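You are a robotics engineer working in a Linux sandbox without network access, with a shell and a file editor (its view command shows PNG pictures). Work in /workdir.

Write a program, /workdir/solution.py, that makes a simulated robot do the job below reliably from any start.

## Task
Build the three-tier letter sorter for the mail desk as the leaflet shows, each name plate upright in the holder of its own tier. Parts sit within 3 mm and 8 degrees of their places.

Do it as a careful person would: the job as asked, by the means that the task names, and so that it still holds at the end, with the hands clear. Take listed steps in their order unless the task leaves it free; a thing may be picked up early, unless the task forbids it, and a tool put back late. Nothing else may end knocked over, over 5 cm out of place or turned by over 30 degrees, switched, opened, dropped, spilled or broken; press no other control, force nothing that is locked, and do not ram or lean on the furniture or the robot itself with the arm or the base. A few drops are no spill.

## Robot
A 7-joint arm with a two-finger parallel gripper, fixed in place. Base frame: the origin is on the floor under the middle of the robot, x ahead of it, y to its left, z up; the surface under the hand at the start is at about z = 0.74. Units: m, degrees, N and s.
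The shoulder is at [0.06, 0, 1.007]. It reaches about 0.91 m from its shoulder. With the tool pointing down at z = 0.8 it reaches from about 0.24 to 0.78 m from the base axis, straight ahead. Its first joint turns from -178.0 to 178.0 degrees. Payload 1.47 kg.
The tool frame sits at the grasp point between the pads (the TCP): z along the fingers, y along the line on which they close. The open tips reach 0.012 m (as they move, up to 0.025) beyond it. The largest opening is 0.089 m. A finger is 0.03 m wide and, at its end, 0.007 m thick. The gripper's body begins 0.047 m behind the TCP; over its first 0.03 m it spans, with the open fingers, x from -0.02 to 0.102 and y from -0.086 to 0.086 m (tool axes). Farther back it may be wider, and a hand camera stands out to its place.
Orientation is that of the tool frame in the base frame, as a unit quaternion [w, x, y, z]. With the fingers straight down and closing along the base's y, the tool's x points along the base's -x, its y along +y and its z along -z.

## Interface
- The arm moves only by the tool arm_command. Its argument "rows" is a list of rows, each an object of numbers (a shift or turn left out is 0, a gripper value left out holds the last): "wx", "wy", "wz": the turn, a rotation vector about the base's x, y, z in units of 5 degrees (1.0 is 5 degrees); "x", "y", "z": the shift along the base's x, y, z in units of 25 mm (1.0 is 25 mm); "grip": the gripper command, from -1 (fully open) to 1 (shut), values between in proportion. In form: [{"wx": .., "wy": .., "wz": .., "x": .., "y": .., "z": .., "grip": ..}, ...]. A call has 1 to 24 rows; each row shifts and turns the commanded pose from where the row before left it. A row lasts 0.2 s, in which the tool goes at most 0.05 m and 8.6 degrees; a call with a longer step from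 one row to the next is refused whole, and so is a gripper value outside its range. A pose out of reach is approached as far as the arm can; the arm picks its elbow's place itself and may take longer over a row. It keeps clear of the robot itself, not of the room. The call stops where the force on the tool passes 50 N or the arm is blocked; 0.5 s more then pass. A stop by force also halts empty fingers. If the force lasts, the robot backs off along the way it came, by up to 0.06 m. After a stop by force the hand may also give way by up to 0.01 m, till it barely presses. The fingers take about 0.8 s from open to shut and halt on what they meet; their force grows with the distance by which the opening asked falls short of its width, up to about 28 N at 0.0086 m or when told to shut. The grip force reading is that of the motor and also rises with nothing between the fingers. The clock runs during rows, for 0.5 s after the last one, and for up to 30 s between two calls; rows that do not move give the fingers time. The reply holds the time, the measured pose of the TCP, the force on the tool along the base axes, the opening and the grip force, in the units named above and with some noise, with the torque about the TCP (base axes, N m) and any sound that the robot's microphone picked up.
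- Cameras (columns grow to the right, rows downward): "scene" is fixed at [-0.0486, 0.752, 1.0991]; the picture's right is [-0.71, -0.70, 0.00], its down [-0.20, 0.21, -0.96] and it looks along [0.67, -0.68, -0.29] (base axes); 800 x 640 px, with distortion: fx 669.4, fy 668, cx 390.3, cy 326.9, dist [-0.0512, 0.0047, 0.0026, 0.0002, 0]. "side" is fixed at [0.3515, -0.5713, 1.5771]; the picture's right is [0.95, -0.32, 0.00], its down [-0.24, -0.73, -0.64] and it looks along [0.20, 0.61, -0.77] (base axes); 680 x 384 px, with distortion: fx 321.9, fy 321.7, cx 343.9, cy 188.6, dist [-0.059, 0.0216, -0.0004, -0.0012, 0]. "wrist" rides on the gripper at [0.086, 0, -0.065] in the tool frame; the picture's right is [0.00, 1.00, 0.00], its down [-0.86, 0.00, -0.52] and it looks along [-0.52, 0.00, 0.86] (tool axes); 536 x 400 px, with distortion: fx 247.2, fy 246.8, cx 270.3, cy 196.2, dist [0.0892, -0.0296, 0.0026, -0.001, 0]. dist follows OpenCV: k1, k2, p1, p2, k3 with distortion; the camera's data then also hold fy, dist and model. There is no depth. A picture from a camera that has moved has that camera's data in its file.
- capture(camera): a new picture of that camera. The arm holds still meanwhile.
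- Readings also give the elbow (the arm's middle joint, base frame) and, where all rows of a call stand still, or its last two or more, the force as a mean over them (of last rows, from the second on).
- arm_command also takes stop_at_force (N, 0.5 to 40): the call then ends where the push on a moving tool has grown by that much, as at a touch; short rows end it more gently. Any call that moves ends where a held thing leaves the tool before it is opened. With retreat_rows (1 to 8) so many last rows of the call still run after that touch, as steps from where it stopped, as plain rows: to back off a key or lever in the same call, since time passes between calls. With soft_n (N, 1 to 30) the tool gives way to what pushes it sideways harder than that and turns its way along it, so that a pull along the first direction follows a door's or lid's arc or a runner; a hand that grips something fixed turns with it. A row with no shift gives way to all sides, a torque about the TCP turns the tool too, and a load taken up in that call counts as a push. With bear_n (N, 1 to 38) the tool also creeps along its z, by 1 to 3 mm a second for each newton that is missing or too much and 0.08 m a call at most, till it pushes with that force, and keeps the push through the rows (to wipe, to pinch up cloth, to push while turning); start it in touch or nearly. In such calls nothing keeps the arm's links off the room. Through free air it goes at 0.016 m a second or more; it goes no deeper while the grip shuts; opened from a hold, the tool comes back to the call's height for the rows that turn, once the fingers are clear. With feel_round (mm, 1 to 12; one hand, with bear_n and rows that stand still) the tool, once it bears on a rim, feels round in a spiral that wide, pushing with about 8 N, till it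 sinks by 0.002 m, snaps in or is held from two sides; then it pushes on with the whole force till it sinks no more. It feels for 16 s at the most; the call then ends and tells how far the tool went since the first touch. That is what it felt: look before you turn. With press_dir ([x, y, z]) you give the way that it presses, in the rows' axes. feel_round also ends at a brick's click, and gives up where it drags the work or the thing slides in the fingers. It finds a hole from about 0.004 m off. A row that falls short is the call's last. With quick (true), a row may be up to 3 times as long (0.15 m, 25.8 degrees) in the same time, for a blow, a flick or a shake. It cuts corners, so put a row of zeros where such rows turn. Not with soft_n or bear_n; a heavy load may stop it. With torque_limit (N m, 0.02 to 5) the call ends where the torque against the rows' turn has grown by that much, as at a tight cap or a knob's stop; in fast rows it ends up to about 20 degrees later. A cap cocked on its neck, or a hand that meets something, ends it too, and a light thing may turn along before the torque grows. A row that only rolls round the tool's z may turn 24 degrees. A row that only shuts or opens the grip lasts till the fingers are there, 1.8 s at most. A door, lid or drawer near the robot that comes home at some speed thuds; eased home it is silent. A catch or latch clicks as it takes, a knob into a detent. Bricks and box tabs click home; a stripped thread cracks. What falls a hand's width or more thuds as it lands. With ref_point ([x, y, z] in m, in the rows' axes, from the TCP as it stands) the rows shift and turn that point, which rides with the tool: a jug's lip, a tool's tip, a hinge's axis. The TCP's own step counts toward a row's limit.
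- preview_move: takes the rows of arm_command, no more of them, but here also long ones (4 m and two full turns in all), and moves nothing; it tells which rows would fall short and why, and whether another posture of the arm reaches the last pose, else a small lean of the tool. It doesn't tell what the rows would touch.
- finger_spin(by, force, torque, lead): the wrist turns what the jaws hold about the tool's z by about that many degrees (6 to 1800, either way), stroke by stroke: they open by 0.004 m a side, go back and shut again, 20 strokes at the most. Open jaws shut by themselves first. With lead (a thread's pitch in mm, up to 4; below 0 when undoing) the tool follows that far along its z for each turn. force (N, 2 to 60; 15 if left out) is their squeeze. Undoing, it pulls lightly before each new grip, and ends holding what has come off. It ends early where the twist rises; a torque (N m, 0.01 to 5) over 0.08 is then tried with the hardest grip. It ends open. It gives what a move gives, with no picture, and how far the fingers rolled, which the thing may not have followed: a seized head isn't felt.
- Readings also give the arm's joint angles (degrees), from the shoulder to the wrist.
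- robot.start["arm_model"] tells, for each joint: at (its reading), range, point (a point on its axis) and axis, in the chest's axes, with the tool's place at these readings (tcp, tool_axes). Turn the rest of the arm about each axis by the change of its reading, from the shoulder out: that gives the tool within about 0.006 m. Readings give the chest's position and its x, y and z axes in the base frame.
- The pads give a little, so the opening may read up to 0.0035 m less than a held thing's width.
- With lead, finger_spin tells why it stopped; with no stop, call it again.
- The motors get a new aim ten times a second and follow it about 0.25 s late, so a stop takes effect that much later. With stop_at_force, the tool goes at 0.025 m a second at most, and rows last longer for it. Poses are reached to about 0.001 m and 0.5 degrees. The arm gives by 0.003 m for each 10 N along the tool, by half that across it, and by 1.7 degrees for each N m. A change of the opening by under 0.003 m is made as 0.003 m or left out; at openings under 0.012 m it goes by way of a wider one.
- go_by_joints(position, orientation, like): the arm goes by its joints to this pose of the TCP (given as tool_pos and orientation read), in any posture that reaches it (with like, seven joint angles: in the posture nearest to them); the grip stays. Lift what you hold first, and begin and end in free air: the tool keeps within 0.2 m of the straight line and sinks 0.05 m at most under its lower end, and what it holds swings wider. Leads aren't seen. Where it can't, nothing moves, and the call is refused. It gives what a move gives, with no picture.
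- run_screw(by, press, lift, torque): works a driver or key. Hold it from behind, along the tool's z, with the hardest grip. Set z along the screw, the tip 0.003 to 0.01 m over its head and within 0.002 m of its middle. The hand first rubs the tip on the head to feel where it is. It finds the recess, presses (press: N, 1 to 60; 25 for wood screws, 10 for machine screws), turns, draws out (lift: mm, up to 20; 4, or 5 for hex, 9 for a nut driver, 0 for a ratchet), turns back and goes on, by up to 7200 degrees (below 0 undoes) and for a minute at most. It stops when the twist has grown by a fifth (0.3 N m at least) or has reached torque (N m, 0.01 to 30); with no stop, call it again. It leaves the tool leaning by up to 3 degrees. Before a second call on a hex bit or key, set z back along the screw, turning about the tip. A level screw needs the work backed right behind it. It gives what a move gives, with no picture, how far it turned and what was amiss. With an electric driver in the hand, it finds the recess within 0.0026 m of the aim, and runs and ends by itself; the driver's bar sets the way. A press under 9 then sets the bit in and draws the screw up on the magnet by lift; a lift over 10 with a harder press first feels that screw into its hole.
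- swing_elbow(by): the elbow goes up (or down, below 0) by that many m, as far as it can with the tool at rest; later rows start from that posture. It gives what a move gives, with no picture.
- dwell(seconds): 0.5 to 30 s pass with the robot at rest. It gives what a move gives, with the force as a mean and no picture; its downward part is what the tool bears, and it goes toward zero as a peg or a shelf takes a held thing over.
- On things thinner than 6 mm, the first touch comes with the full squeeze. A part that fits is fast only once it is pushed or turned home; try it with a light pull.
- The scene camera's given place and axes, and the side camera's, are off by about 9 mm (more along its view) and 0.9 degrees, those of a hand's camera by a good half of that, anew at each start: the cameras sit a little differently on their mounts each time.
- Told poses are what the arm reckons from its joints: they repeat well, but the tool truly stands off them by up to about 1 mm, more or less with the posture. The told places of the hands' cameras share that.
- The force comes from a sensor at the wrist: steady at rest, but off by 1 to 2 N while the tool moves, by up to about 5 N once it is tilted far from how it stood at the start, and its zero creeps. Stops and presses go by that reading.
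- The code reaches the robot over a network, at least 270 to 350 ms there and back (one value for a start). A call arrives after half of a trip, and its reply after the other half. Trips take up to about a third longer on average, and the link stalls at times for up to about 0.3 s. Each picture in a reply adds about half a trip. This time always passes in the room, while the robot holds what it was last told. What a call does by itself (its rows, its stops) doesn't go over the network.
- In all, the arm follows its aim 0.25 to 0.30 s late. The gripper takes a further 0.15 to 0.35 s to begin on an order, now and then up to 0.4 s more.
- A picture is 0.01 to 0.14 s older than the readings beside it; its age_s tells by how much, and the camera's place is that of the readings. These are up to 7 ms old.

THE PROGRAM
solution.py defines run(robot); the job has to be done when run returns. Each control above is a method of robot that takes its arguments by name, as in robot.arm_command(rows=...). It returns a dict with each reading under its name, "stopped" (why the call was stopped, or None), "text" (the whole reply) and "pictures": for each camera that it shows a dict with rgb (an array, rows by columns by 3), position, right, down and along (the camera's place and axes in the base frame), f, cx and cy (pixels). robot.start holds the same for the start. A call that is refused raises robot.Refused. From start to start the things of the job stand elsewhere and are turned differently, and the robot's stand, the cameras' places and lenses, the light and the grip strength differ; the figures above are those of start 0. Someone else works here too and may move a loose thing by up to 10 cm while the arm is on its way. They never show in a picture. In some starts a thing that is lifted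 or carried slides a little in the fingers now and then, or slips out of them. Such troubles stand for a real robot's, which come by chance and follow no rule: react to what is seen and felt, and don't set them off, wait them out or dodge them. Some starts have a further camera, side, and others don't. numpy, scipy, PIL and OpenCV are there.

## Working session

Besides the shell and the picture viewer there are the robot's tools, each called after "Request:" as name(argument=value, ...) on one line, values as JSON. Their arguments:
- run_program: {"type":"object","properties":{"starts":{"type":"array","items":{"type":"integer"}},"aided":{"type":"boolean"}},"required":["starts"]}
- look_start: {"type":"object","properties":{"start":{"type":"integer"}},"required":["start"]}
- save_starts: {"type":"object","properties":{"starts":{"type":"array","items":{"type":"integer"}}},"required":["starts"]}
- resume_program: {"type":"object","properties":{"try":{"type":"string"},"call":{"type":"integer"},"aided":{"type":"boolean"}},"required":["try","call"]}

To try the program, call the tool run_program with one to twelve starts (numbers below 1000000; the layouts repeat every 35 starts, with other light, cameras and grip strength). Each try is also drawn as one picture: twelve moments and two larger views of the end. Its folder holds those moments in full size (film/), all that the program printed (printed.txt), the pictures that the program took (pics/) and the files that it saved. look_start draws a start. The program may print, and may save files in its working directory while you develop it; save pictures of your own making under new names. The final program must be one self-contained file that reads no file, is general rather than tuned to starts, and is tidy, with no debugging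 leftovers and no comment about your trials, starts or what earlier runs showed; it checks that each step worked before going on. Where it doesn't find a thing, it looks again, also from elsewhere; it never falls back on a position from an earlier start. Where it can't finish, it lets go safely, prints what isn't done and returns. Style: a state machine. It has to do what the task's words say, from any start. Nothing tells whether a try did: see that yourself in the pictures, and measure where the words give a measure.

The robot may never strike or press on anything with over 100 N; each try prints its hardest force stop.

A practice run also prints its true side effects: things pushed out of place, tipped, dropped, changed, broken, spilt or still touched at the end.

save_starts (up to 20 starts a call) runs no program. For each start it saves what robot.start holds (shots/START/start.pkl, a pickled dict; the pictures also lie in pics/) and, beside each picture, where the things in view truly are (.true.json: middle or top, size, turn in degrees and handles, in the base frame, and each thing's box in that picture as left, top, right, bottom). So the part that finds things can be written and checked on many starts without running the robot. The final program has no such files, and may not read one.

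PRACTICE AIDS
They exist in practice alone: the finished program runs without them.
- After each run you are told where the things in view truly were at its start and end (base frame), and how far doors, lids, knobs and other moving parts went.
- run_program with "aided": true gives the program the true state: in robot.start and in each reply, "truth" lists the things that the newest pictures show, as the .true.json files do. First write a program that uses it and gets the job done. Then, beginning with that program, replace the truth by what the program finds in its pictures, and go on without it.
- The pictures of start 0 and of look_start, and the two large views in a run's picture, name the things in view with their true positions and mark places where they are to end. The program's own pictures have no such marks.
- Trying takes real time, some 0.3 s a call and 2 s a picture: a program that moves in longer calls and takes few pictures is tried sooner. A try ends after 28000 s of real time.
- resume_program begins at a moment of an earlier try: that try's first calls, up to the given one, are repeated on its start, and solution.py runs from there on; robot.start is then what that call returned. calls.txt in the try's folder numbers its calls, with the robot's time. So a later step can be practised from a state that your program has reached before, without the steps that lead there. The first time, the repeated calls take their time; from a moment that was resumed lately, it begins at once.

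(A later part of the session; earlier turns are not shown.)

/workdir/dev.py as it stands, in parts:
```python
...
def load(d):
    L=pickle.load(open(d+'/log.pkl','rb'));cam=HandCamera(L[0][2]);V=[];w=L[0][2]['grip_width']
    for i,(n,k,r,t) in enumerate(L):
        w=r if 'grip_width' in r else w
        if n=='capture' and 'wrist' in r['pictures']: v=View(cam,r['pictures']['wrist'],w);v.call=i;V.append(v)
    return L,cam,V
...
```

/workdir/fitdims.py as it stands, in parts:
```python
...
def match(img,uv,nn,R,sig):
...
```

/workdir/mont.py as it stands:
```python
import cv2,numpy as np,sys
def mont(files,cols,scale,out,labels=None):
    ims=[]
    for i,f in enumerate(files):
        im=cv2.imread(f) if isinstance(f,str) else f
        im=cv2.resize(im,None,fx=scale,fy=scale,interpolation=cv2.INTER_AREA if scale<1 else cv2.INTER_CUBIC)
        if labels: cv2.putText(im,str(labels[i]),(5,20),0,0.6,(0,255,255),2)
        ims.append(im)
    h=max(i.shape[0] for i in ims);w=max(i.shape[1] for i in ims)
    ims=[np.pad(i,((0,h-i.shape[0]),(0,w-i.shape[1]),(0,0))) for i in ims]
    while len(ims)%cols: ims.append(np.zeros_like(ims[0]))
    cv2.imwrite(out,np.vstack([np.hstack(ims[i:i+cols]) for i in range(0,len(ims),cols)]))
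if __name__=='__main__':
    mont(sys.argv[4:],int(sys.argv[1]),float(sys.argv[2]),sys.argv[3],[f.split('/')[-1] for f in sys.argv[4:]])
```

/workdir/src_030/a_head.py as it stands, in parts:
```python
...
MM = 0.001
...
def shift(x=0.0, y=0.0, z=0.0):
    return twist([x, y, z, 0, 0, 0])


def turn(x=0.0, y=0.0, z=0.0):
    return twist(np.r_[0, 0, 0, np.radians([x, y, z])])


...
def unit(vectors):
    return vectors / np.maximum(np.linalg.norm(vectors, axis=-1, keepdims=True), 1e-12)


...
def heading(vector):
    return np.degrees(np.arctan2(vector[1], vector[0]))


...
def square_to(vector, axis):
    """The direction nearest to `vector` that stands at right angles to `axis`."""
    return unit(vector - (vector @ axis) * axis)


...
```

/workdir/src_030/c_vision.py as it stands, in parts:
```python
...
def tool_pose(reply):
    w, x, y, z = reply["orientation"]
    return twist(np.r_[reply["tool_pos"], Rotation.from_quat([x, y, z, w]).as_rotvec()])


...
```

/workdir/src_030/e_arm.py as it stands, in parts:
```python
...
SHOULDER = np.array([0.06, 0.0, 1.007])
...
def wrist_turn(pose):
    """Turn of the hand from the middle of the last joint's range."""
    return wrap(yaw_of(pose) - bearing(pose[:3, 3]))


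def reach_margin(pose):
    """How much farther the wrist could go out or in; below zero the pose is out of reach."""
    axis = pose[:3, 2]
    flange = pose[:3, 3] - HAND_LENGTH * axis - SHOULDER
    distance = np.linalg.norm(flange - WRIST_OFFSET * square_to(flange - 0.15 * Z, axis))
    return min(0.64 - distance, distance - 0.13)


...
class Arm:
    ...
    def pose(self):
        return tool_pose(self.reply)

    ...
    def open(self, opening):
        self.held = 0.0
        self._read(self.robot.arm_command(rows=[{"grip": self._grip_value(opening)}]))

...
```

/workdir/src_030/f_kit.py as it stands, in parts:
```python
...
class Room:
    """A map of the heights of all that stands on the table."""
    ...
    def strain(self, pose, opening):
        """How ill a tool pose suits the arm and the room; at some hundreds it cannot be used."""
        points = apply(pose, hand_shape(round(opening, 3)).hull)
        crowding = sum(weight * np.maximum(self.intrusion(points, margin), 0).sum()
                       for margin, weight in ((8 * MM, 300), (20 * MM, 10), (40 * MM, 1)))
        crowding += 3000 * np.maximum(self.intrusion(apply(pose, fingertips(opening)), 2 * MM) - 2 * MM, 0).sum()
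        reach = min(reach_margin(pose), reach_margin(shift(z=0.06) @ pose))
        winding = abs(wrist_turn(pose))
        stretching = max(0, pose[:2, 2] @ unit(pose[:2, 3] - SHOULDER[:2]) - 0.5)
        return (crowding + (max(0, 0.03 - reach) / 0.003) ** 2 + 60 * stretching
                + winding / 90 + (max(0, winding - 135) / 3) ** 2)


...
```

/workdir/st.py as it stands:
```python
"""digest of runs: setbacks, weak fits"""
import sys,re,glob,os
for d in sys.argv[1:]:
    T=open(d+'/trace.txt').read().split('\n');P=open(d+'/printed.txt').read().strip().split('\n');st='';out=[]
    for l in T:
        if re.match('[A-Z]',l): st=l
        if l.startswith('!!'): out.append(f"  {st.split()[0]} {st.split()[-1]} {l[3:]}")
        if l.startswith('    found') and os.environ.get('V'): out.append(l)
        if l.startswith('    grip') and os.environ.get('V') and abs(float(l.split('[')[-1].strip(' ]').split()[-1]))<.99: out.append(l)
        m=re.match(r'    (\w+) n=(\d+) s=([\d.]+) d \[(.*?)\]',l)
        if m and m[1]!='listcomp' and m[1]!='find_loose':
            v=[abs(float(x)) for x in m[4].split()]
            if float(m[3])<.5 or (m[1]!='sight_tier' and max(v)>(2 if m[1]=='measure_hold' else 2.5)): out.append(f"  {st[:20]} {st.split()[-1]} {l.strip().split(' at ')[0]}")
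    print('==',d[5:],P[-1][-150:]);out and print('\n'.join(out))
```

```bash
cd /workdir; cat src/e_arm.py src/d_find.py; cat t21.py
```

```text
# ---------------------------------------------------------------- the arm

SHOULDER = np.array([0.06, 0.0, 1.007])
HAND_LENGTH, WRIST_OFFSET = 0.247, 0.076    # from the TCP to the wrist, along the tool and across it
FULL_OPENING = 0.0888
FAST, STEADY, SLOW, CREEP = 45 * MM, 20 * MM, 4 * MM, 1.2 * MM  # the way gone in one row


def bearing(position):
    return np.degrees(np.arctan2(position[1] - SHOULDER[1], position[0] - SHOULDER[0]))


def wrist_turn(pose):
    """Turn of the hand from the middle of the last joint's range."""
    return wrap(yaw_of(pose) - bearing(pose[:3, 3]))


def reach_margin(pose):
    """How much farther the wrist could go out or in; below zero the pose is out of reach."""
    axis = pose[:3, 2]
    flange = pose[:3, 3] - HAND_LENGTH * axis - SHOULDER
    distance = np.linalg.norm(flange - WRIST_OFFSET * square_to(flange - 0.15 * Z, axis))
    return min(0.64 - distance, distance - 0.13)


def blend(start, goal, share):
    """A pose between two others, on a way that neither winds the wrist past its ends nor flips it over."""
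    position = start[:3, 3] + share * (goal[:3, 3] - start[:3, 3])
    swing = wrist_turn(goal) - wrist_turn(start)
    first, last = (untwist(inv(hand_pose(pose[:3, 3], yaw_of(pose))) @ pose) for pose in (start, goal))
    lean = first + share * (last - first)
    if angle_of(lean) > 15:
        midway = 4 * share * (1 - share)
        lean *= 1 - midway * min(1, abs(swing) / 90) * (1 - 15 / angle_of(lean))
    return hand_pose(position, bearing(position) + wrist_turn(start) + share * swing) @ twist(lean)


def way_between(start, goal):
    """Shift and rotation vector along the base's axes."""
    return np.r_[goal[:3, 3] - start[:3, 3], untwist(goal @ inv(start))[3:]]


def angle_of(way):
    return np.degrees(np.linalg.norm(way[3:]))


def moved(pose, way):
    result = twist(np.r_[0, 0, 0, way[3:]]) @ pose
    result[:3, 3] = pose[:3, 3] + way[:3]
    return result


class Dropped(Exception):
    """The held part has left the fingers."""


class Arm:
    """Moves the tool through poses and keeps its latest readings."""

    def __init__(self, robot):
        self.robot = robot
        self.reply = robot.start
        self.camera = HandCamera(robot.start)
        self.held = 0.0     # the width of what the fingers hold

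    @property
    def pose(self):
        return tool_pose(self.reply)

    @property
    def height(self):
        return self.reply["tool_pos"][2]

    @property
    def opening(self):
        return self.reply["grip_width"]

    @property
    def flipped(self):
        """Whether the wrist has rolled over, so that it bends the wrong way."""
        return self.reply["joint angles"][5] < 0

    @property
    def wound_up(self):
        """Whether the elbow has swung far aside or the wrist has rolled far round."""
        _, _, swing, _, roll, _, _ = self.reply["joint angles"]
        return abs(swing) > (60 if self.held else 35) or abs(roll) > 130 or self.flipped

    @property
    def force(self):
        return np.array(self.reply["ft_force"])

    def _read(self, reply):
        self.reply = reply
        if self.held and (self.opening < 0.4 * self.held or "left the tool" in (reply["stopped"] or "")):
            self.held = 0.0
            raise Dropped

    def look(self):
        return View(self.camera, self.robot.capture(camera="wrist")["pictures"]["wrist"], self.reply)

    def move(self, *legs, opening=None, touch=None):
        """Runs (pose, pace) legs in straight lines.  True unless something stopped the tool."""
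        rows, aims = [], [self.pose]
        for goal, pace in legs:
            way = way_between(aims[-1], goal)
            length = max(np.linalg.norm(way[:3]) / pace, angle_of(way) / min(8.4, 300 * pace))
            count = max(1, int(np.ceil(length - 1e-6)))
            values = np.r_[way[:3] / 0.025, np.degrees(way[3:]) / 5] / count
            for _ in range(count):
                rows.append(dict(zip(("x", "y", "z", "wx", "wy", "wz"), values.tolist())))
                aims.append(moved(aims[-1], way / count))
        if opening is not None:
            rows[0]["grip"] = self._grip_value(opening)
        options = {"stop_at_force": touch} if touch else {}
        for first in range(0, len(rows), 24):
            self._read(self.robot.arm_command(rows=rows[first:first + 24], **options))
            short = np.linalg.norm(aims[min(first + 24, len(rows))][:3, 3] - self.pose[:3, 3])
            if self.reply["stopped"] or short > 8 * MM:
                return False
        return True

    def rise(self, *stages, **options):
        """Goes straight up or down through (height over the present pose, pace) stages."""
        return self.move(*((shift(z=height) @ self.pose, pace) for height, pace in stages), **options)

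    def align(self, goal, lever, tolerance):
        """Takes up what the joints fall short by, till points `lever` from the tool are in place.

        Short steps overshoot, since the joints stick and slip, so each is asked for only in part.
        """
        for _ in range(3):
            way = way_between(self.pose, goal)
            off, turned = np.linalg.norm(way[:2]), lever * np.linalg.norm(way[3:])
            if max(off, turned) < tolerance:
                break
            way[:2] *= max(0.5, 1 - 0.4 * MM / max(off, 0.1 * MM))
            way[2] *= abs(way[2]) > MM
            way[3:] *= 0.7 * (turned > tolerance)
            self.move((moved(self.pose, way), SLOW), (moved(self.pose, way), SLOW))

    def wobble(self, drop, radius, touch):
        """Goes down in small circles, which lets a pin slide over a chamfer where it would stick."""
        count = max(12, int(drop / (0.3 * MM)))
        legs = []
        for row in range(1, count + 1):
            swing, angle = radius * min(1, row / 2, (count - row) / 2), row * np.pi / 3
            legs.append((shift(swing * np.cos(angle), swing * np.sin(angle), -drop * row / count) @ self.pose, SLOW))
        return self.move(*legs, touch=touch)

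    def shut(self, width):
        """True if the fingers have met a thing of that width."""
        self._read(self.robot.arm_command(rows=[{"grip": 1.0}]))
        self.held = width if abs(self.opening - width) < 1.5 * MM + 0.05 * width else 0.0
        return self.held > 0

    def open(self, opening):
        self.held = 0.0
        self._read(self.robot.arm_command(rows=[{"grip": self._grip_value(opening)}]))

    def wait(self, seconds):
        self._read(self.robot.dwell(seconds=seconds))

    @staticmethod
    def _grip_value(opening):
        return float(np.clip(1 - 2 * opening / FULL_OPENING, -1, 1))

    def _repose(self, goal, posture):
        x, y, z, w = Rotation.from_matrix(goal[:3, :3]).as_quat().tolist()
        with contextlib.suppress(self.robot.Refused):
            self._read(self.robot.go_by_joints(position=goal[:3, 3].tolist(), orientation=[w, x, y, z],
                                               like=[float(angle) for angle in posture]))

    def straighten(self, goal):
        """Goes to a pose in free air with the elbow over the arm, where reach and wrist range are largest."""
        self._repose(goal, (bearing(goal[:3, 3]), 10, 0, 105, 0, 70, -wrist_turn(goal)))

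    def unflip(self):
        """Brings the hand nearly in line with the forearm, where the wrist can roll over without swinging it."""
        *upper_joints, roll, bend, spin = self.reply["joint angles"]
        wrist = turn(z=-spin) @ shift(-WRIST_OFFSET, 0, -HAND_LENGTH)
        goal = self.pose @ wrist @ turn(y=bend + 8) @ inv(wrist)
        self._repose(goal, (*upper_joints, roll, -8, spin))
        self._repose(goal, (*upper_joints, wrap(roll + 180), 8, wrap(spin + 180)))


# ---------------------------------------------------------------- finding things

FLAT = spread(6, 6, 6, 0.7, 0.7, 4)
UPRIGHT = spread(3, 3, 0.5, 0.2, 0.2, 0.01)
FLOOR_POINTS = grid(x=span(0.09, 0.015), y=span(0.06, 0.015), z=(FLOOR_Z,))[:, :3]
WALL_POINTS = np.vstack([grid(x=span(0.09, 0.01), y=(-0.0828, 0.0828), z=(0.022,)),
                         grid(x=(0.1168,), y=span(0.07, 0.01), z=(0.022,))])[:, :3]
PLATE_FACE = grid(x=span(0.026, 0.0065), z=(0.001, 0.007, 0.013))[:, :3]


def peaks(scores, radius, count):
    """Indices of the highest local maxima of a two-dimensional array."""
    tops = np.argwhere((scores == cv2.dilate(scores, np.ones((2 * radius + 1,) * 2))) & (scores > 0))
    return tops[np.argsort(-scores[tuple(tops.T)])[:count]]


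def distinct(fits, least_count, least_support=0.63, apart=0.03):
    """The convincing fits, one for each place, the best first."""
    kept = []
    for result in sorted(fits, key=lambda result: -result.support):
        if (result.support > least_support and result.count > least_count
                and all(gap(result.pose, other.pose) > apart for other in kept)):
            kept.append(result)
    return kept


def match_from_above(view, points, tangents, height, centre, reach, cell, yaws, count):
    """Level poses at which an outline in the plane `height` agrees best with the picture."""
    half = int(np.linalg.norm(points[:, :2], axis=1).max() / cell) + 2
    size = 2 * (int(reach / cell) + half) + 1
    corner = np.asarray(centre[:2]) - cell * (size // 2)
    edges = widen(thin_edges(*view.from_above(height, corner, (size, size), cell)), 1.2)
    scores = []
    for yaw in yaws:
        template = np.zeros((2 * half + 1, 2 * half + 1, 2), np.float32)
        columns, rows = np.round(apply(turn(z=yaw), points)[:, :2] / cell).astype(int).T + half
        np.add.at(template, (rows, columns), -doubled(apply(turn(z=yaw), tangents)))
        scores.append(cv2.matchTemplate(edges, template, cv2.TM_CCORR))
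    scores = np.array(scores)
    return [shift(*(corner + cell * (np.array([column, row]) + half)), height)
            @ turn(z=yaws[scores[:, row, column].argmax()]) for row, column in peaks(scores.max(0), 3, count)]


def median_colour(view, shape, pose, points):
    points = apply(pose, points)
    points = points[view.shows(points, [(shape, pose)])]
    return np.median(view.colours(points), axis=0) + 1 if len(points) >= 8 else None


def tray_colour(view, pose):
    """Judged by the walls, which unlike the floor catch no glare."""
    floor, walls = (median_colour(view, TRAY, pose, points) for points in (FLOOR_POINTS, WALL_POINTS))
    if floor is None or walls is None or floor[1] > 1.12 * floor[::2].mean() or floor[0] > 1.45 * floor[2]:
        return None
    if walls[2] > 1.5 * walls[0] and floor[2] > 1.15 * floor[0] and walls[2] > 1.2 * walls[1] + 3:
        return "blue"
    return "white" if walls.mean() > 0.4 * np.percentile(view.image[::4, ::4].mean(2), 97) else "black"


def find_trays(view, centre, reach):
    """The best fit for each colour of tray whose middle lies within `reach` of `centre`."""
    rim = TRAY.points[:, 2] > 38 * MM
    guesses = []
    for height in (TABLE_Z + 0.028, TABLE_Z + 0.05):
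        places = match_from_above(view, TRAY.points[rim], TRAY.tangents[rim], height, centre, reach,
                                  2.5 * MM, np.arange(0, 360, 3.0), 24)
        guesses += [guess for guess in (place @ shift(z=-0.04) for place in places) if tray_colour(view, guess)][:8]
    offsets = grid(span(0.006, 0.002), span(0.006, 0.002), span(0.012, 0.004), rz=span(2, 2))
    fits = [locate([view], TRAY, guess @ turn(z=flip), FLAT, offsets) for guess in guesses for flip in (0, 180)]
    fits = distinct(fits, 200, least_support=0.55, apart=0.16)
    return {colour: result for result in fits[::-1] if (colour := tray_colour(view, result.pose))}


def find_posts(views, shape, height, centre, reach, screens, count):
    """Likely places of an upright, round shape, the best first."""
    tile, cell = 21, 2.5 * MM
    middles = span(reach, tile * cell)
    offsets = (np.arange(tile) - tile // 2) * cell
    scores = np.block([[scan(views, shape, shift(centre[0] + x, centre[1] + y, height), grid(offsets, offsets),
                             screens).reshape(tile, tile) for y in middles] for x in middles])
    origin = np.asarray(centre[:2]) + middles[0] + offsets[0]
    return [shift(*(origin + cell * index), height) for index in peaks(scores.astype(np.float32), 6, count)]


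def tint(colours, name):
    """How clearly (0 to 1) colours are those of steel, of wood, or of the plate or tier of that name."""
    red, green, blue = np.moveaxis(np.log(np.maximum(colours, 0) + 12), -1, 0)
    margins = {"red": (red - green - 0.4, 0.45 - abs(green - blue)),
               "yellow": (green - blue - 0.55, 0.45 - abs(red - green - 0.25)),
               "green": (green - red - 0.08, green - blue - 0.35),
               "blue": (blue - red - 0.2, blue - green - 0.08),
               "white": (0.33 - abs(red - blue), 0.2 - abs(green - (red + blue) / 2), green - np.log(110)),
               "black": (0.33 - abs(red - blue), 0.2 - abs(green - (red + blue) / 2), np.log(120) - green),
               "wood": (red - blue - 0.28, 0.4 - abs(red - green - 0.1)),
               "steel": (0.33 - abs(red - blue), 0.2 - abs(green - (red + blue) / 2))}[name]
    return np.clip(np.min(margins, axis=0) / 0.15, 0, 1)


def tint_at(views, name, points):
    """Mean tint over the views at an array of points."""
    return np.mean([tint(sample(view.image, view.pixels(apply(inv(view.pose), points))), name) for view in views], 0)


def find_risers(views, centre, reach, screens):
    """Poses of the risers that stand in sleeves."""
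    places = find_posts(views, STORED_RISER, BOARD_Z + 38 * MM, centre, reach, screens, 14)
    return distinct([fit(views, STORED_RISER, pose, UPRIGHT, screens) for pose in places], 90, 0.52)


def find_hoops(views, centre, reach, screens):
    """Poses of the hoops that stand in sleeves; one visible leg is enough."""
    results = []
    for leg in find_posts(views, STORED_LEG, BOARD_Z + 2 * MM, centre, reach, screens, 16):
        swings, options = grid(rz=span(9, 1)), []
        for yaw in range(0, 360, 18):
            guess = leg @ turn(z=yaw) @ shift(x=0.085)
            scores = scan(views, STORED_HOOP, guess, swings, screens, frame=shift(x=-0.085))
            options.append((scores.max(), leg @ turn(z=yaw) @ twist(swings[scores.argmax()]) @ shift(x=0.085)))
        results.append(fit(views, STORED_HOOP, max(options, key=lambda option: option[0])[1],
                           spread(3, 3, 0.5, 0.5, 0.1, 2), screens))
    return distinct(results, 150, 0.57)


def find_plates(views, centre, reach, screens, colour):
    """Poses of the plates of that colour that stand upright on a board."""
    cell, height = 3 * MM, BOARD_Z + 15 * MM
    steps = span(reach, cell)
    places = grid(centre[0] + steps, centre[1] + steps, (height + 8 * MM,))[:, :3].reshape(len(steps), -1, 3)
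    votes = cv2.GaussianBlur(tint_at(views, colour, places).astype(np.float32) ** 2, (0, 0), 2.5)
    offsets = grid(span(0.021, 0.0015), span(0.009, 0.0015), rz=(-3, 0, 3))
    results = []
    for i, j in peaks(votes, 8, 12):
        options = []
        for yaw in range(0, 180, 9):
            guess = shift(*places[i, j, :2], height) @ turn(z=yaw)
            poses = guess @ twist(offsets)
            faces = PLATE_FACE @ poses[:, :3, :3].transpose(0, 2, 1) + poses[:, None, :3, 3]
            scores = tint_at(views, colour, faces).mean(1) * scan(views, STANDING_PLATE, guess, offsets, screens)
            options.append((scores.max(), poses[scores.argmax()]))
        result = fit(views, STANDING_PLATE, max(options, key=lambda option: option[0])[1],
                     spread(2, 2, 0.5, 1, 0.2, 3), screens)
        if tint_at(views, colour, apply(result.pose, PLATE_FACE)[None]).mean() > 0.3:
            results.append(result)
    return distinct(results, 70)


import pickle,glob,numpy as np
exec(''.join(open(f).read() for f in sorted(glob.glob('/workdir/src/*.py'))))
def flip_margin(pose):
    axis = pose[:3, 2]
    flange = pose[:3, 3] - HAND_LENGTH * axis - SHOULDER
    wrist=flange - WRIST_OFFSET * square_to(flange - 0.15 * Z, axis)
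    d=np.linalg.norm(wrist)
    droop=np.degrees(np.arccos(np.clip((.351**2+d*d-.298**2)/(2*.351*d),-1,1))-np.arcsin(wrist[2]/d))+12.7
    _,aside,up=axis@(turn(z=heading(wrist))@turn(y=droop))[:3,:3]
    return np.hypot(aside,min(up,0))
R=[]
for d in glob.glob('runs/031*')+glob.glob('runs/026*'):
    for n,k,r,_ in pickle.load(open(d+'/log.pkl','rb')):
        if n=='arm_command': R.append((flip_margin(tool_pose(r)),r['joint angles'][5],r['joint angles'][2],r['joint angles'][4]))
R=np.array(R)
for a in np.arange(0,.7,.07):
    m=(R[:,0]>=a)&(R[:,0]<a+.07)
    if m.any(): print(f'{a:.2f}',m.sum(),'j6',np.percentile(R[m,1],[0,10,50]).round(),'j3',np.percentile(abs(R[m,2]),[50,100]).round(),'j5',abs(R[m,3]).max())
```

```bash
cd /workdir; cat src/c_vision.py; cat devlog.py
```

```text
# ---------------------------------------------------------------- pictures

def told_pose(picture):
    left, _, right = np.linalg.svd(np.array([picture["right"], picture["down"], picture["along"]], float).T)
    pose = shift(*picture["position"])
    pose[:3, :3] = left @ right
    return pose


def tool_pose(reply):
    w, x, y, z = reply["orientation"]
    return twist(np.r_[reply["tool_pos"], Rotation.from_quat([x, y, z, w]).as_rotvec()])


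def sample(image, pixels, method=cv2.INTER_LINEAR):
    """Values of an image at a two-dimensional array of pixel positions."""
    return cv2.remap(image, pixels.astype(np.float32), None, method, borderMode=cv2.BORDER_CONSTANT)


def thin_edges(image, valid):
    """Edges one pixel wide; the two channels hold strength times the doubled direction."""
    gx, gy = (cv2.Sobel(image, cv2.CV_32F, *order, scale=1 / 8) for order in ((1, 0), (0, 1)))
    cos2, sin2 = (gx * gx - gy * gy).sum(2), (2 * gx * gy).sum(2)
    power = np.hypot(cos2, sin2) + 1e-6
    angle = 0.5 * np.arctan2(sin2, cos2)
    here = np.dstack(np.meshgrid(np.arange(image.shape[1]), np.arange(image.shape[0])))
    across = np.dstack([np.cos(angle), np.sin(angle)])
    crest = (power >= sample(power, here + across)) & (power >= sample(power, here - across))
    return (np.dstack([cos2, sin2]) * (crest * valid / (power + 25))[..., None]).astype(np.float32)


def widen(edges, blur):
    return cv2.GaussianBlur(edges, (0, 0), blur) * np.float32(blur * np.sqrt(2 * np.pi))


def doubled(directions):
    x, y = directions[..., 0], directions[..., 1]
    return np.stack([x * x - y * y, 2 * x * y], -1)


class HandCamera:
    """The wrist camera's lens, its told mount on the tool and the measured error of that."""

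    def __init__(self, start):
        picture = start["pictures"]["wrist"]
        self.mount = inv(tool_pose(start)) @ told_pose(picture)
        self.error = np.eye(4)
        self.focal = float(picture["f"])
        self.centre = np.array([picture["cx"], picture["cy"]], float)
        height, width = picture["rgb"].shape[:2]
        lens = np.array([[self.focal, 0, self.centre[0]],
                         [0, picture.get("fy", self.focal), self.centre[1]], [0, 0, 1]])
        self.pinhole = lens.copy()
        self.pinhole[1, 1] = self.focal
        self.lookup, _ = cv2.initUndistortRectifyMap(
            lens, np.array(picture.get("dist", np.zeros(5)), float), None, self.pinhole, (width, height), cv2.CV_32FC2)
        self.valid = ((self.lookup > 3) & (self.lookup < (width - 4, height - 4))).all(2).astype(np.float32)


class View:
    """One picture of the wrist camera, freed of distortion."""

    def __init__(self, camera, picture, readings):
        self.camera = camera
        self.tool = told_pose(picture) @ inv(camera.mount)
        self.tool[:3, 3] = readings["tool_pos"]
        self.fingers = hand_shape(readings["grip_width"], with_body=False)
        smooth = cv2.GaussianBlur(np.asarray(picture["rgb"], np.float32), (0, 0), 0.55)
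        self.image = cv2.remap(smooth, camera.lookup, None, cv2.INTER_CUBIC, borderMode=cv2.BORDER_REPLICATE)
        self._edges = {}

    @property
    def pose(self):
        return self.tool @ self.camera.mount @ self.camera.error

    def edges(self, blur):
        if blur not in self._edges:
            self._edges[blur] = (widen(self.edges(0), blur) if blur
                                 else thin_edges(cv2.GaussianBlur(self.image, (0, 0), 0.5), self.camera.valid))
        return self._edges[blur]

    def strange_edges(self, known):
        """The thin edges that none of the known (shape, pose) things accounts for."""
        edges = self.edges(0)
        expected = np.zeros_like(edges)
        for shape, pose in known:
            points, normals = self.outline(shape, pose)
            for pixel, normal in zip(self.pixels(apply(inv(self.pose) @ pose, points)), normals):
                ends = np.int32(pixel + 0.5 + np.outer((1, -1), normal[::-1] * (-1, 1)) * shape.step).tolist()
                cv2.line(expected, *ends, doubled(normal).tolist(), 3)
        return edges * ((edges * expected).sum(2) < 0.7 * np.linalg.norm(edges, axis=2))[..., None]

    def pixels(self, local):
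        """Where points given in the camera's frame appear."""
        return local[..., :2] / np.maximum(local[..., 2:], 0.01) * self.camera.focal + self.camera.centre

    def shows(self, points, screens=()):
        """Which points are in the picture and hidden by neither the fingers nor the (shape, pose) screens."""
        local = apply(inv(self.pose), points)
        shown = local[:, 2] > 0.02
        if shown.any():
            shown &= sample(self.camera.valid, self.pixels(local)[None])[0] > 0.99
        for shape, pose in [(self.fingers, self.tool), *screens]:
            back = inv(pose)
            shown[shown] = ~shape.hides(apply(back, self.pose[:3, 3]), apply(back, points[shown]))
        return shown

    def colours(self, points):
        return sample(self.image, self.pixels(apply(inv(self.pose), points))[None])[0]

    def outline(self, shape, pose, screens=()):
        """The visible edge points of a shape (in its own frame) and their normals in the picture."""
        points, tangents = shape.outline(apply(inv(pose), self.pose[:3, 3]))
        shown = self.shows(apply(pose, points), [(shape, pose), *screens])
        points, tangents, to_camera = points[shown], tangents[shown], inv(self.pose) @ pose
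        along = unit(self.pixels(apply(to_camera, points + 1e-4 * tangents)) - self.pixels(apply(to_camera, points)))
        return points, along[:, ::-1] * (-1, 1)

    def nearest_edges(self, pixels, normals, reach):
        """Offset along each normal to the likeliest edge, and a weight from 0 to 1 for it."""
        steps = span(2 * reach + 1.5, 0.5)
        rays = pixels[:, None] + steps[:, None] * normals[:, None]
        sideways = normals[:, None, ::-1] * (-1.2, 1.2)
        profile = sum(sample(self.image, rays + k * sideways, cv2.INTER_CUBIC) for k in (-1, 0, 1)) / 3
        slope, steps = np.linalg.norm(profile[:, 2:] - profile[:, :-2], axis=2), steps[2:-2]
        before, middle, after = slope[:, :-2], slope[:, 1:-1], slope[:, 2:]
        strength = np.where((middle > before) & (middle >= after), middle ** 2 / (middle ** 2 + 36), 0)
        best = np.arange(len(pixels)), (strength * np.exp(-0.5 * (steps / reach) ** 2)).argmax(1)
        bend = np.minimum(before[best] - 2 * middle[best] + after[best], -1e-6)
        return steps[best[1]] + np.clip(0.25 * (before[best] - after[best]) / bend, -0.5, 0.5), strength[best]

    def from_above(self, height, corner, size, cell):
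        """The picture laid onto a level plane, and where that is covered."""
        plane = np.array([[cell, 0, corner[0]], [0, cell, corner[1]], [0, 0, height], [0, 0, 1]])
        warp = self.camera.pinhole @ inv(self.pose)[:3] @ plane
        flags = cv2.INTER_LINEAR | cv2.WARP_INVERSE_MAP
        image, valid = (cv2.warpPerspective(layer, warp, size, flags=flags)
                        for layer in (self.image, self.camera.valid))
        depth = warp[2, 0] * np.arange(size[0]) + warp[2, 1] * np.arange(size[1])[:, None] + warp[2, 2]
        return image, cv2.erode(valid * (depth > 0), np.ones((3, 3)))


# ---------------------------------------------------------------- fitting shapes to pictures

class Match:
    """A shape's visible edge points in one view, each paired with an edge of the picture."""

    def __init__(self, view, shape, pose, screens, reach):
        self.view = view
        self.points, self.normals = view.outline(shape, pose, screens)
        self.targets, self.weights = np.zeros((0, 2)), np.zeros(0)
        if len(self.points):
            pixels = view.pixels(apply(inv(view.pose) @ pose, self.points))
            offsets, self.weights = view.nearest_edges(pixels, self.normals, reach)
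            self.targets = pixels + offsets[:, None] * self.normals

    def equations(self, pose, frame, tolerance):
        """Misses in pixels, their robust weights, and their slopes against twists of `frame` and the camera."""
        to_camera = inv(self.view.pose) @ pose
        local = apply(to_camera, self.points)
        misses = ((self.view.pixels(local) - self.targets) * self.normals).sum(1)
        pull = np.c_[self.normals, -(self.normals * local[:, :2]).sum(1) / local[:, 2]]
        pull *= self.view.camera.focal / local[:, 2:]
        inner = pull @ (to_camera @ frame)[:3, :3]
        return (misses, self.weights / (1 + (misses / tolerance) ** 2),
                np.c_[inner, np.cross(apply(inv(frame), self.points), inner)], -np.c_[pull, np.cross(local, pull)])


@dataclass
class Fit:
    pose: np.ndarray
    support: float
    count: int


def scan(views, shape, pose, twists, screens=(), blur=1.2, frame=np.eye(4)):
    """How well the pictures' edges agree with the shape after each twist of `frame` (0 to 1)."""
    moves = frame @ twist(twists) @ inv(frame)
    total, count = np.zeros(len(twists)), 0
    for view in views:
        points, normals = view.outline(shape, pose, screens)
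        if len(points):
            poses = (inv(view.pose) @ pose @ moves).astype(np.float32)
            local = points.astype(np.float32) @ poses[:, :3, :3].transpose(0, 2, 1) + poses[:, None, :3, 3]
            total += np.clip((sample(view.edges(blur), view.pixels(local)) * doubled(normals)).sum(2), -0.2, 1).sum(1)
            count += len(points)
    return total / max(count, 0.4 * len(views) * (len(shape.points) + 2 * len(shape.rod_points)))


def fit(views, shape, expected, errors, screens=(), start=None, frame=np.eye(4), reaches=(2.5, 1.6, 1.1)):
    """Refines a pose by its edges.  `errors` tells how far it may stray from `expected`, in `frame`."""
    pose = expected if start is None else start
    for reach in reaches:
        matches = [Match(view, shape, pose, screens, reach) for view in views]
        for _ in range(4):
            normal = np.diag(errors ** -2.0)
            right = normal @ untwist(inv(expected @ frame) @ pose @ frame)
            for match in matches:
                misses, weights, slopes, _ = match.equations(pose, frame, 0.45 * reach)
                normal = normal + 2 * (slopes.T * weights) @ slopes
                right = right + 2 * (slopes.T * weights) @ misses
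            pose = pose @ frame @ twist(-np.linalg.solve(normal, right)) @ inv(frame)
    weights = np.concatenate([match.equations(pose, frame, 1.0)[1] for match in matches])
    return Fit(pose, weights.sum() / max(len(weights), 1), len(weights))


def locate(views, shape, guess, errors, twists, screens=(), blur=1.2, frame=np.eye(4)):
    """Refines a guess, or the best place of a scan round it where that fits clearly better."""
    best = twists[scan(views, shape, guess, twists, screens, blur, frame).argmax()]
    near, far = (fit(views, shape, start, errors, screens, frame=frame)
                 for start in (guess, guess @ frame @ twist(best) @ inv(frame)))
    return far if far.support > near.support + 0.04 else near


def calibrate(camera, sightings, poses):
    """Solves for the camera's mounting error and returns the trays' poses.

    `sightings` holds (tray's colour, view, tray's pose in the camera's frame); `poses` the rough poses.
    """
    names = list(poses)
    errors = np.concatenate([spread(5, 5, 5, 1, 1, 1)] + [spread(50, 50, 1, 0.02, 0.02, 20)] * len(names))
    expected, poses = dict(poses), dict(poses)
    matches = [(name, Match(view, TRAY, view.pose @ seen, (), 1.1)) for name, view, seen in sightings]
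    for tolerance in (20, 10, 5, 3, 2, 1.5, 1, 1):
        normal = np.diag(errors ** -2.0)
        right = normal @ np.concatenate([untwist(camera.error)]
                                        + [untwist(inv(expected[name]) @ poses[name]) for name in names])
        for name, match in matches:
            misses, weights, of_tray, of_camera = match.equations(poses[name], np.eye(4), tolerance)
            slopes = np.c_[of_camera, of_tray]
            at = np.r_[0:6, np.arange(6) + 6 * (1 + names.index(name))]
            normal[np.ix_(at, at)] += 0.2 * (slopes.T * weights) @ slopes
            right[at] += 0.2 * (slopes.T * weights) @ misses
        steps = twist(-np.linalg.solve(normal, right).reshape(-1, 6))
        camera.error = camera.error @ steps[0]
        poses = {name: poses[name] @ step for name, step in zip(names, steps[1:])}
    return poses




import pickle as _pk, time as _tm, sys as _sys
_TRACE = []; _ARMED = [None]; _DROPS = {}; _RNG = [None]
def _note(*a): _TRACE.append(' '.join(str(x) for x in a))
def _f(v, k=1): return np.array2string(np.asarray(v) * k, precision=1, suppress_small=True, max_line_width=200)
_U = np.array([1e3, 1e3, 1e3, 57.3, 57.3, 57.3])
class _Logged:
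    def __init__(s, robot, replay=None, upto=0):
        s._r = robot; s.replay = replay; s.upto = upto; s.start = replay[0][2] if replay else robot.start
        s.Refused = robot.Refused if robot else RuntimeError; s.log = [('start', {}, s.start, 0)]; s.t0 = _tm.time()
    def __getattr__(s, name):
        def call(**k):
            n = len(s.log)
            if n <= s.upto:
                assert s.replay[n][0] == name, (n, name, s.replay[n][0])
                k, r = s.replay[n][1:3]
            elif s._r is None: raise StopIteration
            elif name == 'arm_command' and _ARMED[0] is not None:
                rows = k['rows']; m = min(int(_ARMED[0] * len(rows)), 14); _ARMED[0] = None
                rows = [dict(x) for x in rows[:m + 2]]; rows[min(m, len(rows) - 1)]['grip'] = 1 - 2 * (_B[0].arm.opening + 0.014) / 0.0888
                r = s._r.arm_command(rows=rows + [{'z': 0}] * 2 + [{'z': 0, 'grip': 1}] + [{'z': 0}] * 4)
                r['stopped'] = 'stopped: the held thing left the tool (made up)'
            else:
                try: r = getattr(s._r, name)(**k)
                except s.Refused as e: _note('  REFUSED', name, str(e)[:400]); raise
            s.log.append((name, k, r, _tm.time() - s.t0))
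            if name == 'capture': _note(f'  #{n} capture')
            else: _note(f'  #{n}', name[:5], len(k.get('rows', ())), 't', r['t'], _f(r['tool_pos'], 1e3), 'F', r['ft_force'], 'w', round(r['grip_width'] * 1e3, 1), 'j3', r['joint angles'][2], (r['stopped'] or '')[:70])
            return r
        return call
_locate = locate
def locate(views, shape, guess, errors, twists, screens=(), blur=1.2, frame=np.eye(4)):
    r = _locate(views, shape, guess, errors, twists, screens, blur, frame)
    who = _sys._getframe(1).f_code.co_name
    if _ROBOT[0] is None: return r
    if who == 'fit_in_seat': who = _sys._getframe(2).f_code.co_name.strip('<>')
    if who not in ('find_trays', 'fit_loose'):
        _note(f'    {who} n={r.count} s={r.support:.2f} d', _f(untwist(inv(guess @ frame) @ r.pose @ frame) * _U), 'at', _f(r.pose[:3, 3], 1e3), round(yaw_of(r.pose), 1))
        if _ROBOT[0]._r is None: _FITS.append((who, len(_ROBOT[0].log) - 1, views, shape, guess, r, screens))
    return r
_find_loose = find_loose
def find_loose(*a):
    p = _find_loose(*a); _note('    found', None if p is None else (_f(p[:3, 3], 1e3), _f(p[:3, 2]), round(yaw_of(p)))); return p
_setback = Builder.setback
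def _sb(self, trouble, remedy): _note('!!', trouble); return _setback(self, trouble, remedy)
Builder.setback = _sb
_RATES = {}
_FITS, _ROBOT, _B = [], [None], [None]
def _wrap_state(name):
    f = getattr(Builder, name)
    def g(self):
        _B[0] = self; _note(name.upper(), self.step, f'[after call {len(_ROBOT[0].log) - 1}]')
        if name == 'aim' and _RATES and id(self.step) not in _DROPS:
            _DROPS[id(self.step)] = 1; a, b = _RNG[0].random(2)
            if a < _RATES.get(self.step.name.split()[-1], 0): _ARMED[0] = b
        if name == 'grasp': _note('    grip', self.part.name, 'ready', self.grip.ready, 'w', self.grip.width, 'cost', round(self.grip.cost), round(self.grip_cost(self.room(self.part), self.part.pose, self.grip)), 'lean', round(lean_of(self.part.pose @ self.grip.hold)), 'part', _f(self.part.pose[:3, 3], 1e3), _f(self.part.pose[:3, 2]))
        if name == 'insert': _note('    goal', self.part.name.replace(' ', '_'), *self.nearest_seating().ravel().round(5))
        return f(self)
    setattr(Builder, name, g)
for _s in State:
    if _s is not State.DONE: _wrap_state(_s.name.lower())
_run = run
def run(robot):
    _ROBOT[0] = r = _Logged(robot, _pk.load(open(_REPLAY[0] + '/log.pkl', 'rb')), _REPLAY[1]) if _REPLAY else _Logged(robot)
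    _RNG[0] = np.random.default_rng(int(r.start['pictures']['wrist']['rgb'].astype(int).sum()))
    try:
        _run(r)
    finally:
        _pk.dump(r.log, open('log.pkl', 'wb')); open('trace.txt', 'w').write('\n'.join(_TRACE) + '\n')
```

```bash
cd /workdir; python - <<'E'
import re
def sub(f,a,b,n=1):
    s=open(f).read(); assert s.count(a)>=1,(f,a); assert n==0 or s.count(a)==n,(f,a,s.count(a)); open(f,'w').write(s.replace(a,b))
e='src/e_arm.py';k='src/f_kit.py';g='src/g_task.py'
sub(e,'''HAND_LENGTH, WRIST_OFFSET''' + ''' = 0.247''','''UPPER_ARM, FOREARM = 0.298, 0.351
FOREARM_KINK = 12.7     # between its axis and the line from elbow to wrist
HAND_LENGTH, WRIST_OFFSET = 0.247''')
sub(e,'''def reach_margin(pose):
    """How much farther the wrist could go out or in; below zero the pose is out of reach."""
    axis = pose[:3, 2]
    flange = pose[:3, 3] - HAND_LENGTH * axis - SHOULDER
    distance = np.linalg.norm(flange - WRIST_OFFSET * square_to(flange - 0.15 * Z, axis))
    return min(0.64 - distance, distance - 0.13)
''','''def arm_strain(pose):
    """How near a pose takes the arm to the ends of its reach, or the hand into line with the forearm."""
    axis = pose[:3, 2]
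    flange = pose[:3, 3] - HAND_LENGTH * axis - SHOULDER
    wrist = flange - WRIST_OFFSET * square_to(flange - 0.15 * Z, axis)
    distance = np.linalg.norm(wrist)
    cosine = np.clip((FOREARM ** 2 + distance ** 2 - UPPER_ARM ** 2) / (2 * FOREARM * distance), -1, 1)
    droop = np.degrees(np.arccos(cosine) - np.arcsin(wrist[2] / distance)) + FOREARM_KINK
    _, aside, up = axis @ (turn(z=heading(wrist)) @ turn(y=droop))[:3, :3]
    beyond_comfort = max(0, distance - 0.61, 0.16 - distance)
    return (beyond_comfort / (3 * MM)) ** 2 + 600 * max(0, 0.42 - np.hypot(aside, min(up, 0)))
''')
sub(k,'''        reach = min(reach_margin(pose), reach_margin(shift(z=0.06) @ pose))
        winding = abs(wrist_turn(pose))
        stretching = max(0, pose[:2, 2] @ unit(pose[:2, 3] - SHOULDER[:2]) - 0.5)
        return (crowding + (max(0, 0.03 - reach) / 0.003) ** 2 + 60 * stretching
                + winding / 90 + (max(0, winding - 135) / 3) ** 2)
''','''        winding = abs(wrist_turn(pose))
        return (crowding + max(arm_strain(pose), arm_strain(shift(z=0.06) @ pose))
                + winding / 90 + (max(0, winding - 135) / 3) ** 2)
''')
E
grep -n reach_margin src/*.py; cat t20.py; cat t10.py; cat dry.py | head -30; ls runs | tail -50 | tr '\n' ' '
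```

```text
import rp,sys
from rp import *
def blend0(start, goal, share):
    position = start[:3, 3] + share * (goal[:3, 3] - start[:3, 3])
    yaw = bearing(position) + wrist_turn(start) + share * (wrist_turn(goal) - wrist_turn(start))
    first, last = (untwist(inv(hand_pose(pose[:3, 3], yaw_of(pose))) @ pose) for pose in (start, goal))
    return hand_pose(position, yaw) @ twist(first + share * (last - first))
rp.blend=blend0
d=sys.argv[1];L,b=replay(d)
old=open(d+'/trace.txt').read().strip().split('\n')
diff=[(a,c) for a,c in zip(old,TRACE) if a.strip()!=c.strip()]
print(len(old),len(TRACE),len(diff),diff[:3],b.trouble)
"""present finder on stored searches"""
from fp import *
import time
for d in sys.argv[1:]:
  d,*sel=d.split(':');dd=glob.glob('runs/'+d+'*')[0]
  for i,(ns,V,part,centre,scatter,room,others,seats,r,T) in enumerate(searches(dd)):
    if sel and not eval(sel[0]): continue
    t0=time.time();room=room.plus_boards(V);p=rp._find_loose(V,part,centre,scatter,room,others,seats) if 0 else G['_find_loose'](V,part,centre,scatter,room,others,seats)
    key=part.name.split();C=[t for t in T if all(k in t['name'] for k in key)]
    C=[t for t in C if not any(o.kind is part.kind and np.linalg.norm(o.pose[:2,3]-t['centre'][:2])<.005 for o in others)]
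    mid=(part.kind.shape.hull.max(0)+part.kind.shape.hull.min(0))/2
    if part.kind is RISERS: C=[t for t in C if not(t['tilt']<2 and min(abs(t['centre'][2]-z) for z in (.8,.88))<.0025 and not any(np.linalg.norm(s[:3,3]-t['centre'])<.01 for s in seats))]
    def err(p):
        if p is None: return '-'
        if not C: return 'FALSE?'
        t=min(C,key=lambda t:np.linalg.norm(apply(p,mid)-t['centre']));return f"{np.linalg.norm(apply(p,mid)-t['centre'])*1e3:.0f}mm {np.degrees(np.arccos(p[2,2])):.0f}/{t['tilt']}"
    near=min([np.linalg.norm((t['centre']-centre)[:2]) for t in C]+[9])
    if p is not None or r is not None or near<.1: print(d,i,part.name,f'dist {near*1e3:.0f} old',err(r),'new',err(p),f'{time.time()-t0:.0f}s',flush=True)
from dev import *
class Fake:
    def __init__(s,st): s.start=st; s.T=tool_pose(st); s.w=0.0888; s.t=0; s.minreach=1; s.maxturn=0
    def rep(s):
        x,y,z,w=Rotation.from_matrix(s.T[:3,:3]).as_quat()
        return dict(tool_pos=s.T[:3,3].tolist(),orientation=[w,x,y,z],grip_width=s.w,stopped=None,ft_force=[0,0,0],**{'joint angles':[0]*7})
    def arm_command(s,rows,**k):
        assert 1<=len(rows)<=24
        for r in rows:
            v=np.r_[[r.get(a,0)*.025 for a in'xyz'],np.radians([r.get('w'+a,0)*5 for a in'xyz'])]
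            assert np.linalg.norm(v[:3])<=.05 and np.linalg.norm(v[3:])<=np.radians(8.6)
            s.T=moved(s.T,v); s.minreach=min(s.minreach,reach_margin(s.T)); s.maxturn=max(s.maxturn,abs(wrist_turn(s.T)))
            if 'grip' in r: s.w=(1-r['grip'])/2*.0888 if r['grip']<1 else s.b.grip.width
            if k.get('stop_at_force')==6 and s.T[2,3]<s.b.nearest_seating()[2,3]: break
        s.t+=.2*len(rows)+.9
        return s.rep()
def locate(views,shape,guess,*a,**k): return Fit(guess,.8,200)
import dev; dev.locate=locate
class VV: pass
def setup(s):
    st=pickle.load(open(f'shots/{s}/start.pkl','rb'));F=Fake(st);F.T=hand_pose((.5,.1,1.1),0);st.update(F.rep());b=Builder(F);F.b=b
    def look(): v=VV();v.tool=F.T;return v
    b.arm.look=look
    for t in truth(s):
        n=t['name'].split();c=t['centre']
        if n[-1]=='tier': P=Part(n[0]+' tier',true_tray(t),TRAY,true_tray(t),n[0]=='black')
        elif n[-1]=='riser': P=Part('riser',shift(*c),STORED_RISER,None)
        elif n[-1]=='hoop': P=Part('hoop',shift(*c[:2],.75)@turn(z=t['yaw']+90),STORED_HOOP,None)
        else: P=Part(n[0]+' plate',shift(*c)@turn(z=t['yaw']+(90 if t['size'][0]<.01 else 0)),STANDING_PLATE,None)
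        P.home=P.pose;b.parts.append(P)
018_start110 018_start111 018_start112 018_start70 018_start99 019_start107 019_start112 019_start99 020_start103 020_start106 020_start110 020_start111 020_start48 021_start112 021_start70 021_start99 022_start112 022_start48 022_start70 022_start99 023_start99 024_start99 025_start120 025_start121 025_start122 025_start123 025_start124 025_start125 025_start126 025_start127 025_start128 025_start129 026_start123 026_start129 026_start130 026_start131 026_start132 026_start133 026_start134 026_start135 027_start123 028_start123 029_start123 030_start123 031_start112 031_start121 031_start130 031_start48 031_start70 031_start99 
```

```bash
cd /workdir; cat rp.py; cat > oldstrain.py <<'E'
def _old_strain(self, pose, opening):
    def reach_margin(pose):
        axis = pose[:3, 2]
        flange = pose[:3, 3] - HAND_LENGTH * axis - SHOULDER
        distance = np.linalg.norm(flange - WRIST_OFFSET * square_to(flange - 0.15 * Z, axis))
        return min(0.64 - distance, distance - 0.13)
    reach = min(reach_margin(pose), reach_margin(shift(z=0.06) @ pose))
    stretching = max(0, pose[:2, 2] @ unit(pose[:2, 3] - SHOULDER[:2]) - 0.5)
    return _new_strain(self, pose, opening) - max(arm_strain(pose), arm_strain(shift(z=0.06) @ pose)) + (max(0, 0.03 - reach) / 0.003) ** 2 + 60 * stretching
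_new_strain = Room.strain
E
cat > t22.py <<'E'
import pickle,glob,re,numpy as np
exec(''.join(open(f).read() for f in sorted(glob.glob('/workdir/src/*.py'))))
from collections import defaultdict
for d in sorted(glob.glob('runs/026*')+glob.glob('runs/025*'))[:10]:
    try: L=pickle.load(open(d+'/log.pkl','rb'))
    except Exception: continue
    st=None;W=defaultdict(list)
    for line in open(d+'/trace.txt'):
        if line[0].isupper(): st=line.split()[0]+' '+line.split()[1]
        m=re.match(r'  #(\d+) arm',line)
        if m:
            r=L[int(m[1])][2];p=tool_pose(r);s=max(arm_strain(p),arm_strain(shift(z=.06)@p))
            if s>15: W[st].append((round(s),round(r['joint angles'][5])))
    print(d,{k:(len(v),max(v)) for k,v in W.items()})
E
python t22.py
```

```text
"""offline replay of a logged run with the present code"""
import io,contextlib,sys,glob,pickle,numpy as np,cv2
exec(''.join(open(f).read() for f in sorted(glob.glob('/workdir/src/*.py')))+open('/workdir/devlog.py').read())
from mont import mont
np.set_printoptions(precision=2,suppress=True,linewidth=170)
FITS=_FITS;TRACE=_TRACE;U=_U
def replay(d,upto=None):
    L=pickle.load(open(d+'/log.pkl','rb'));_TRACE.clear();_FITS.clear()
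    _ROBOT[0]=r=_Logged(None,L,upto or len(L)-1)
    try:
        with contextlib.redirect_stdout(io.StringIO()): _run(r)
    except (StopIteration,AssertionError) as e: print('replay ends',repr(e))
    return L,_B[0]
def draw(v,items,s=2,crop=None):
    im=cv2.resize(np.clip(v.image[...,::-1],0,255).astype(np.uint8),None,fx=s,fy=s,interpolation=cv2.INTER_CUBIC)
    for it,col in zip(items,[(0,0,255),(0,255,0),(255,255,0)]*9):
        P,_=v.outline(it[0],it[1],it[2] if len(it)>2 else ())
        for p in v.pixels(apply(inv(v.pose)@it[1],P)): cv2.circle(im,tuple(np.int32((p*s+(s-1)/2)*16)),8+3*s,col,-1,cv2.LINE_AA,4)
    return im if crop is None else im[crop[1]*s:crop[3]*s,crop[0]*s:crop[2]*s]
def show(call,s=2,crop=None):
    F=[f for f in _FITS if f[1]==call];return draw(F[0][2][-1],[(f[3],f[5].pose,f[6]) for f in F],s,crop)
if __name__=='__main__':
    replay(sys.argv[1],max(map(int,sys.argv[3:]))+1);ims=[show(int(c),int(sys.argv[2])) for c in sys.argv[3:]];mont(ims,min(2,len(ims)),1,'v/a.png',sys.argv[3:])
runs/025_start120 {'AIM riser': (2, (185, -2)), 'INSERT riser': (12, (207, -10)), 'RELEASE riser': (4, (207, -22)), 'GRASP riser': (2, (29, 22))}
runs/025_start121 {'INSERT riser': (1, (24, 22)), 'RELEASE riser': (1, (26, 22))}
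runs/025_start122 {'INSERT riser': (1, (29, 22)), 'RELEASE riser': (1, (29, 22))}
runs/025_start124 {'INSERT riser': (1, (36, 21)), 'RELEASE riser': (1, (36, 21))}
runs/025_start125 {}
runs/025_start126 {'INSERT riser': (6, (202, 5)), 'RELEASE riser': (3, (204, 5)), 'AIM riser': (1, (106, 14))}
runs/025_start127 {'INSERT riser': (6, (192, 5)), 'RELEASE riser': (3, (192, 5)), 'AIM riser': (1, (110, 14))}
runs/025_start128 {'INSERT riser': (6, (184, 6)), 'RELEASE riser': (3, (184, 6)), 'AIM riser': (1, (109, 14))}
```

```bash
cd /workdir; V=1 python st.py runs/031_start70 | cut -c1-260 | tail -32
```

```text
== 031_start70 The letter sorter is built.
  LOST 73] the riser has slipped out of the fingers
    found ('[563.6 458.2 755.4]', '[-0.7  0.7  0. ]', -46)
    grip riser ready False w 0.015 cost 109 113 lean 0 part [563.6 458.2 755.4] [-0.7  0.7  0. ]
  SET_DOWN 88] the riser has to be taken afresh
    found ('[617.   50.5 751.6]', '[-0.9  0.5  0. ]', -31)
    grip riser ready True w 0.015 cost 0 10 lean 52 part [617.   50.5 751.6] [-0.9  0.5  0. ]
  PROBE 150] the riser did not go in as expected
  AIM riser onto the b 154] measure_hold n=68 s=0.67 d [-4.7  0.3  7.6  0.  -0.8  0. ]
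  AIM riser onto the b 154] refit n=287 s=0.77 d [-0.9  3.5 -1.  -0.   0.1  0.4]
  PROBE 168] the riser did not go in as expected
  AIM riser onto the b 172] measure_hold n=71 s=0.58 d [-6.6  0.  11.1  0.1 -0.4  0. ]
  PROBE 183] the riser did not go in as expected
  PROBE 198] the riser did not go in as expected
  SET_DOWN 202] the riser has to be taken afresh
    found ('[589.3  78.7 751.5]', '[0. 1. 0.]', -91)
    grip riser ready True w 0.015 cost 0 6 lean 52 part [589.3  78.7 751.5] [0. 1. 0.]
  LOST 370] the hoop has slipped out of the fingers
    found None
    found ('[517.7   8.5 891.9]', '[ 0.1 -0.   1. ]', 134)
  AIM hoop onto the wh 390] measure_hold n=70 s=0.61 d [ 0.  -1.5  0.2 -2.9  0.   0.3]
  AIM hoop onto the wh 390] refit n=248 s=0.46 d [-5.  -5.9  0.4  0.   0.4  0.9]
  AIM hoop onto the wh 411] refit n=272 s=0.69 d [ 5.3  6.2 -0.2  0.1 -0.  -0.9]
```

```bash
cd /workdir; cat > t23.py <<'E'
import glob,re,sys,numpy as np
from collections import defaultdict
W=defaultdict(list)
for d in sorted(sum([glob.glob(a) for a in sys.argv[1:]],[])):
    try: T=open(d+'/trace.txt').readlines()
    except Exception: continue
    for line in T:
        if line[0].isupper():
            w=line.split();st=w[0]+' '+next((x for x in w[1:3] if x in('plate','riser','hoop','tier')),'')
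        m=re.match(r'    (\w+) n=(\d+) s=([\d.]+)',line)
        if m and int(m[2])>30: W[st+' '+m[1]].append(float(m[3]))
for k,v in sorted(W.items()):
    if 'SEARCH' not in k: print(k,len(v),sorted(v)[:6],np.median(v))
E
python t23.py 'runs/025*' 'runs/026*'
```

```text
AIM hoop measure_hold 39 [0.65, 0.69, 0.74, 0.74, 0.75, 0.76] 0.81
AIM hoop refit 39 [0.74, 0.74, 0.75, 0.75, 0.75, 0.76] 0.79
AIM plate measure_hold 57 [0.71, 0.71, 0.72, 0.73, 0.73, 0.74] 0.82
AIM plate refit 57 [0.62, 0.63, 0.65, 0.67, 0.67, 0.67] 0.74
AIM riser measure_hold 129 [0.55, 0.55, 0.56, 0.56, 0.57, 0.57] 0.67
AIM riser refit 129 [0.59, 0.6, 0.6, 0.6, 0.61, 0.61] 0.73
AIM tier measure_hold 32 [0.59, 0.61, 0.62, 0.62, 0.66, 0.67] 0.72
AIM tier refit 32 [0.6, 0.61, 0.61, 0.64, 0.65, 0.65] 0.7
CALIBRATE plate sight_tier 32 [0.68, 0.68, 0.69, 0.69, 0.7, 0.7] 0.75
FINISH  refit 16 [0.69, 0.72, 0.73, 0.73, 0.74, 0.75] 0.75
INSPECT hoop refit 34 [0.62, 0.63, 0.64, 0.65, 0.66, 0.66] 0.7
INSPECT plate refit 52 [0.65, 0.66, 0.68, 0.68, 0.7, 0.72] 0.82
INSPECT riser refit 128 [0.58, 0.59, 0.6, 0.6, 0.61, 0.61] 0.72
INSPECT tier refit 33 [0.1, 0.69, 0.72, 0.72, 0.73, 0.73] 0.78
TAKE_STOCK plate sight_tier 100 [0.67, 0.68, 0.68, 0.68, 0.69, 0.7] 0.82
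VERIFY hoop verify 32 [0.7, 0.7, 0.73, 0.73, 0.74, 0.75] 0.78
VERIFY plate verify 48 [0.62, 0.66, 0.69, 0.7, 0.72, 0.75] 0.9
VERIFY riser verify 128 [0.53, 0.57, 0.6, 0.61, 0.61, 0.62] 0.73
VERIFY tier verify 32 [0.66, 0.69, 0.73, 0.73, 0.74, 0.74] 0.785
```

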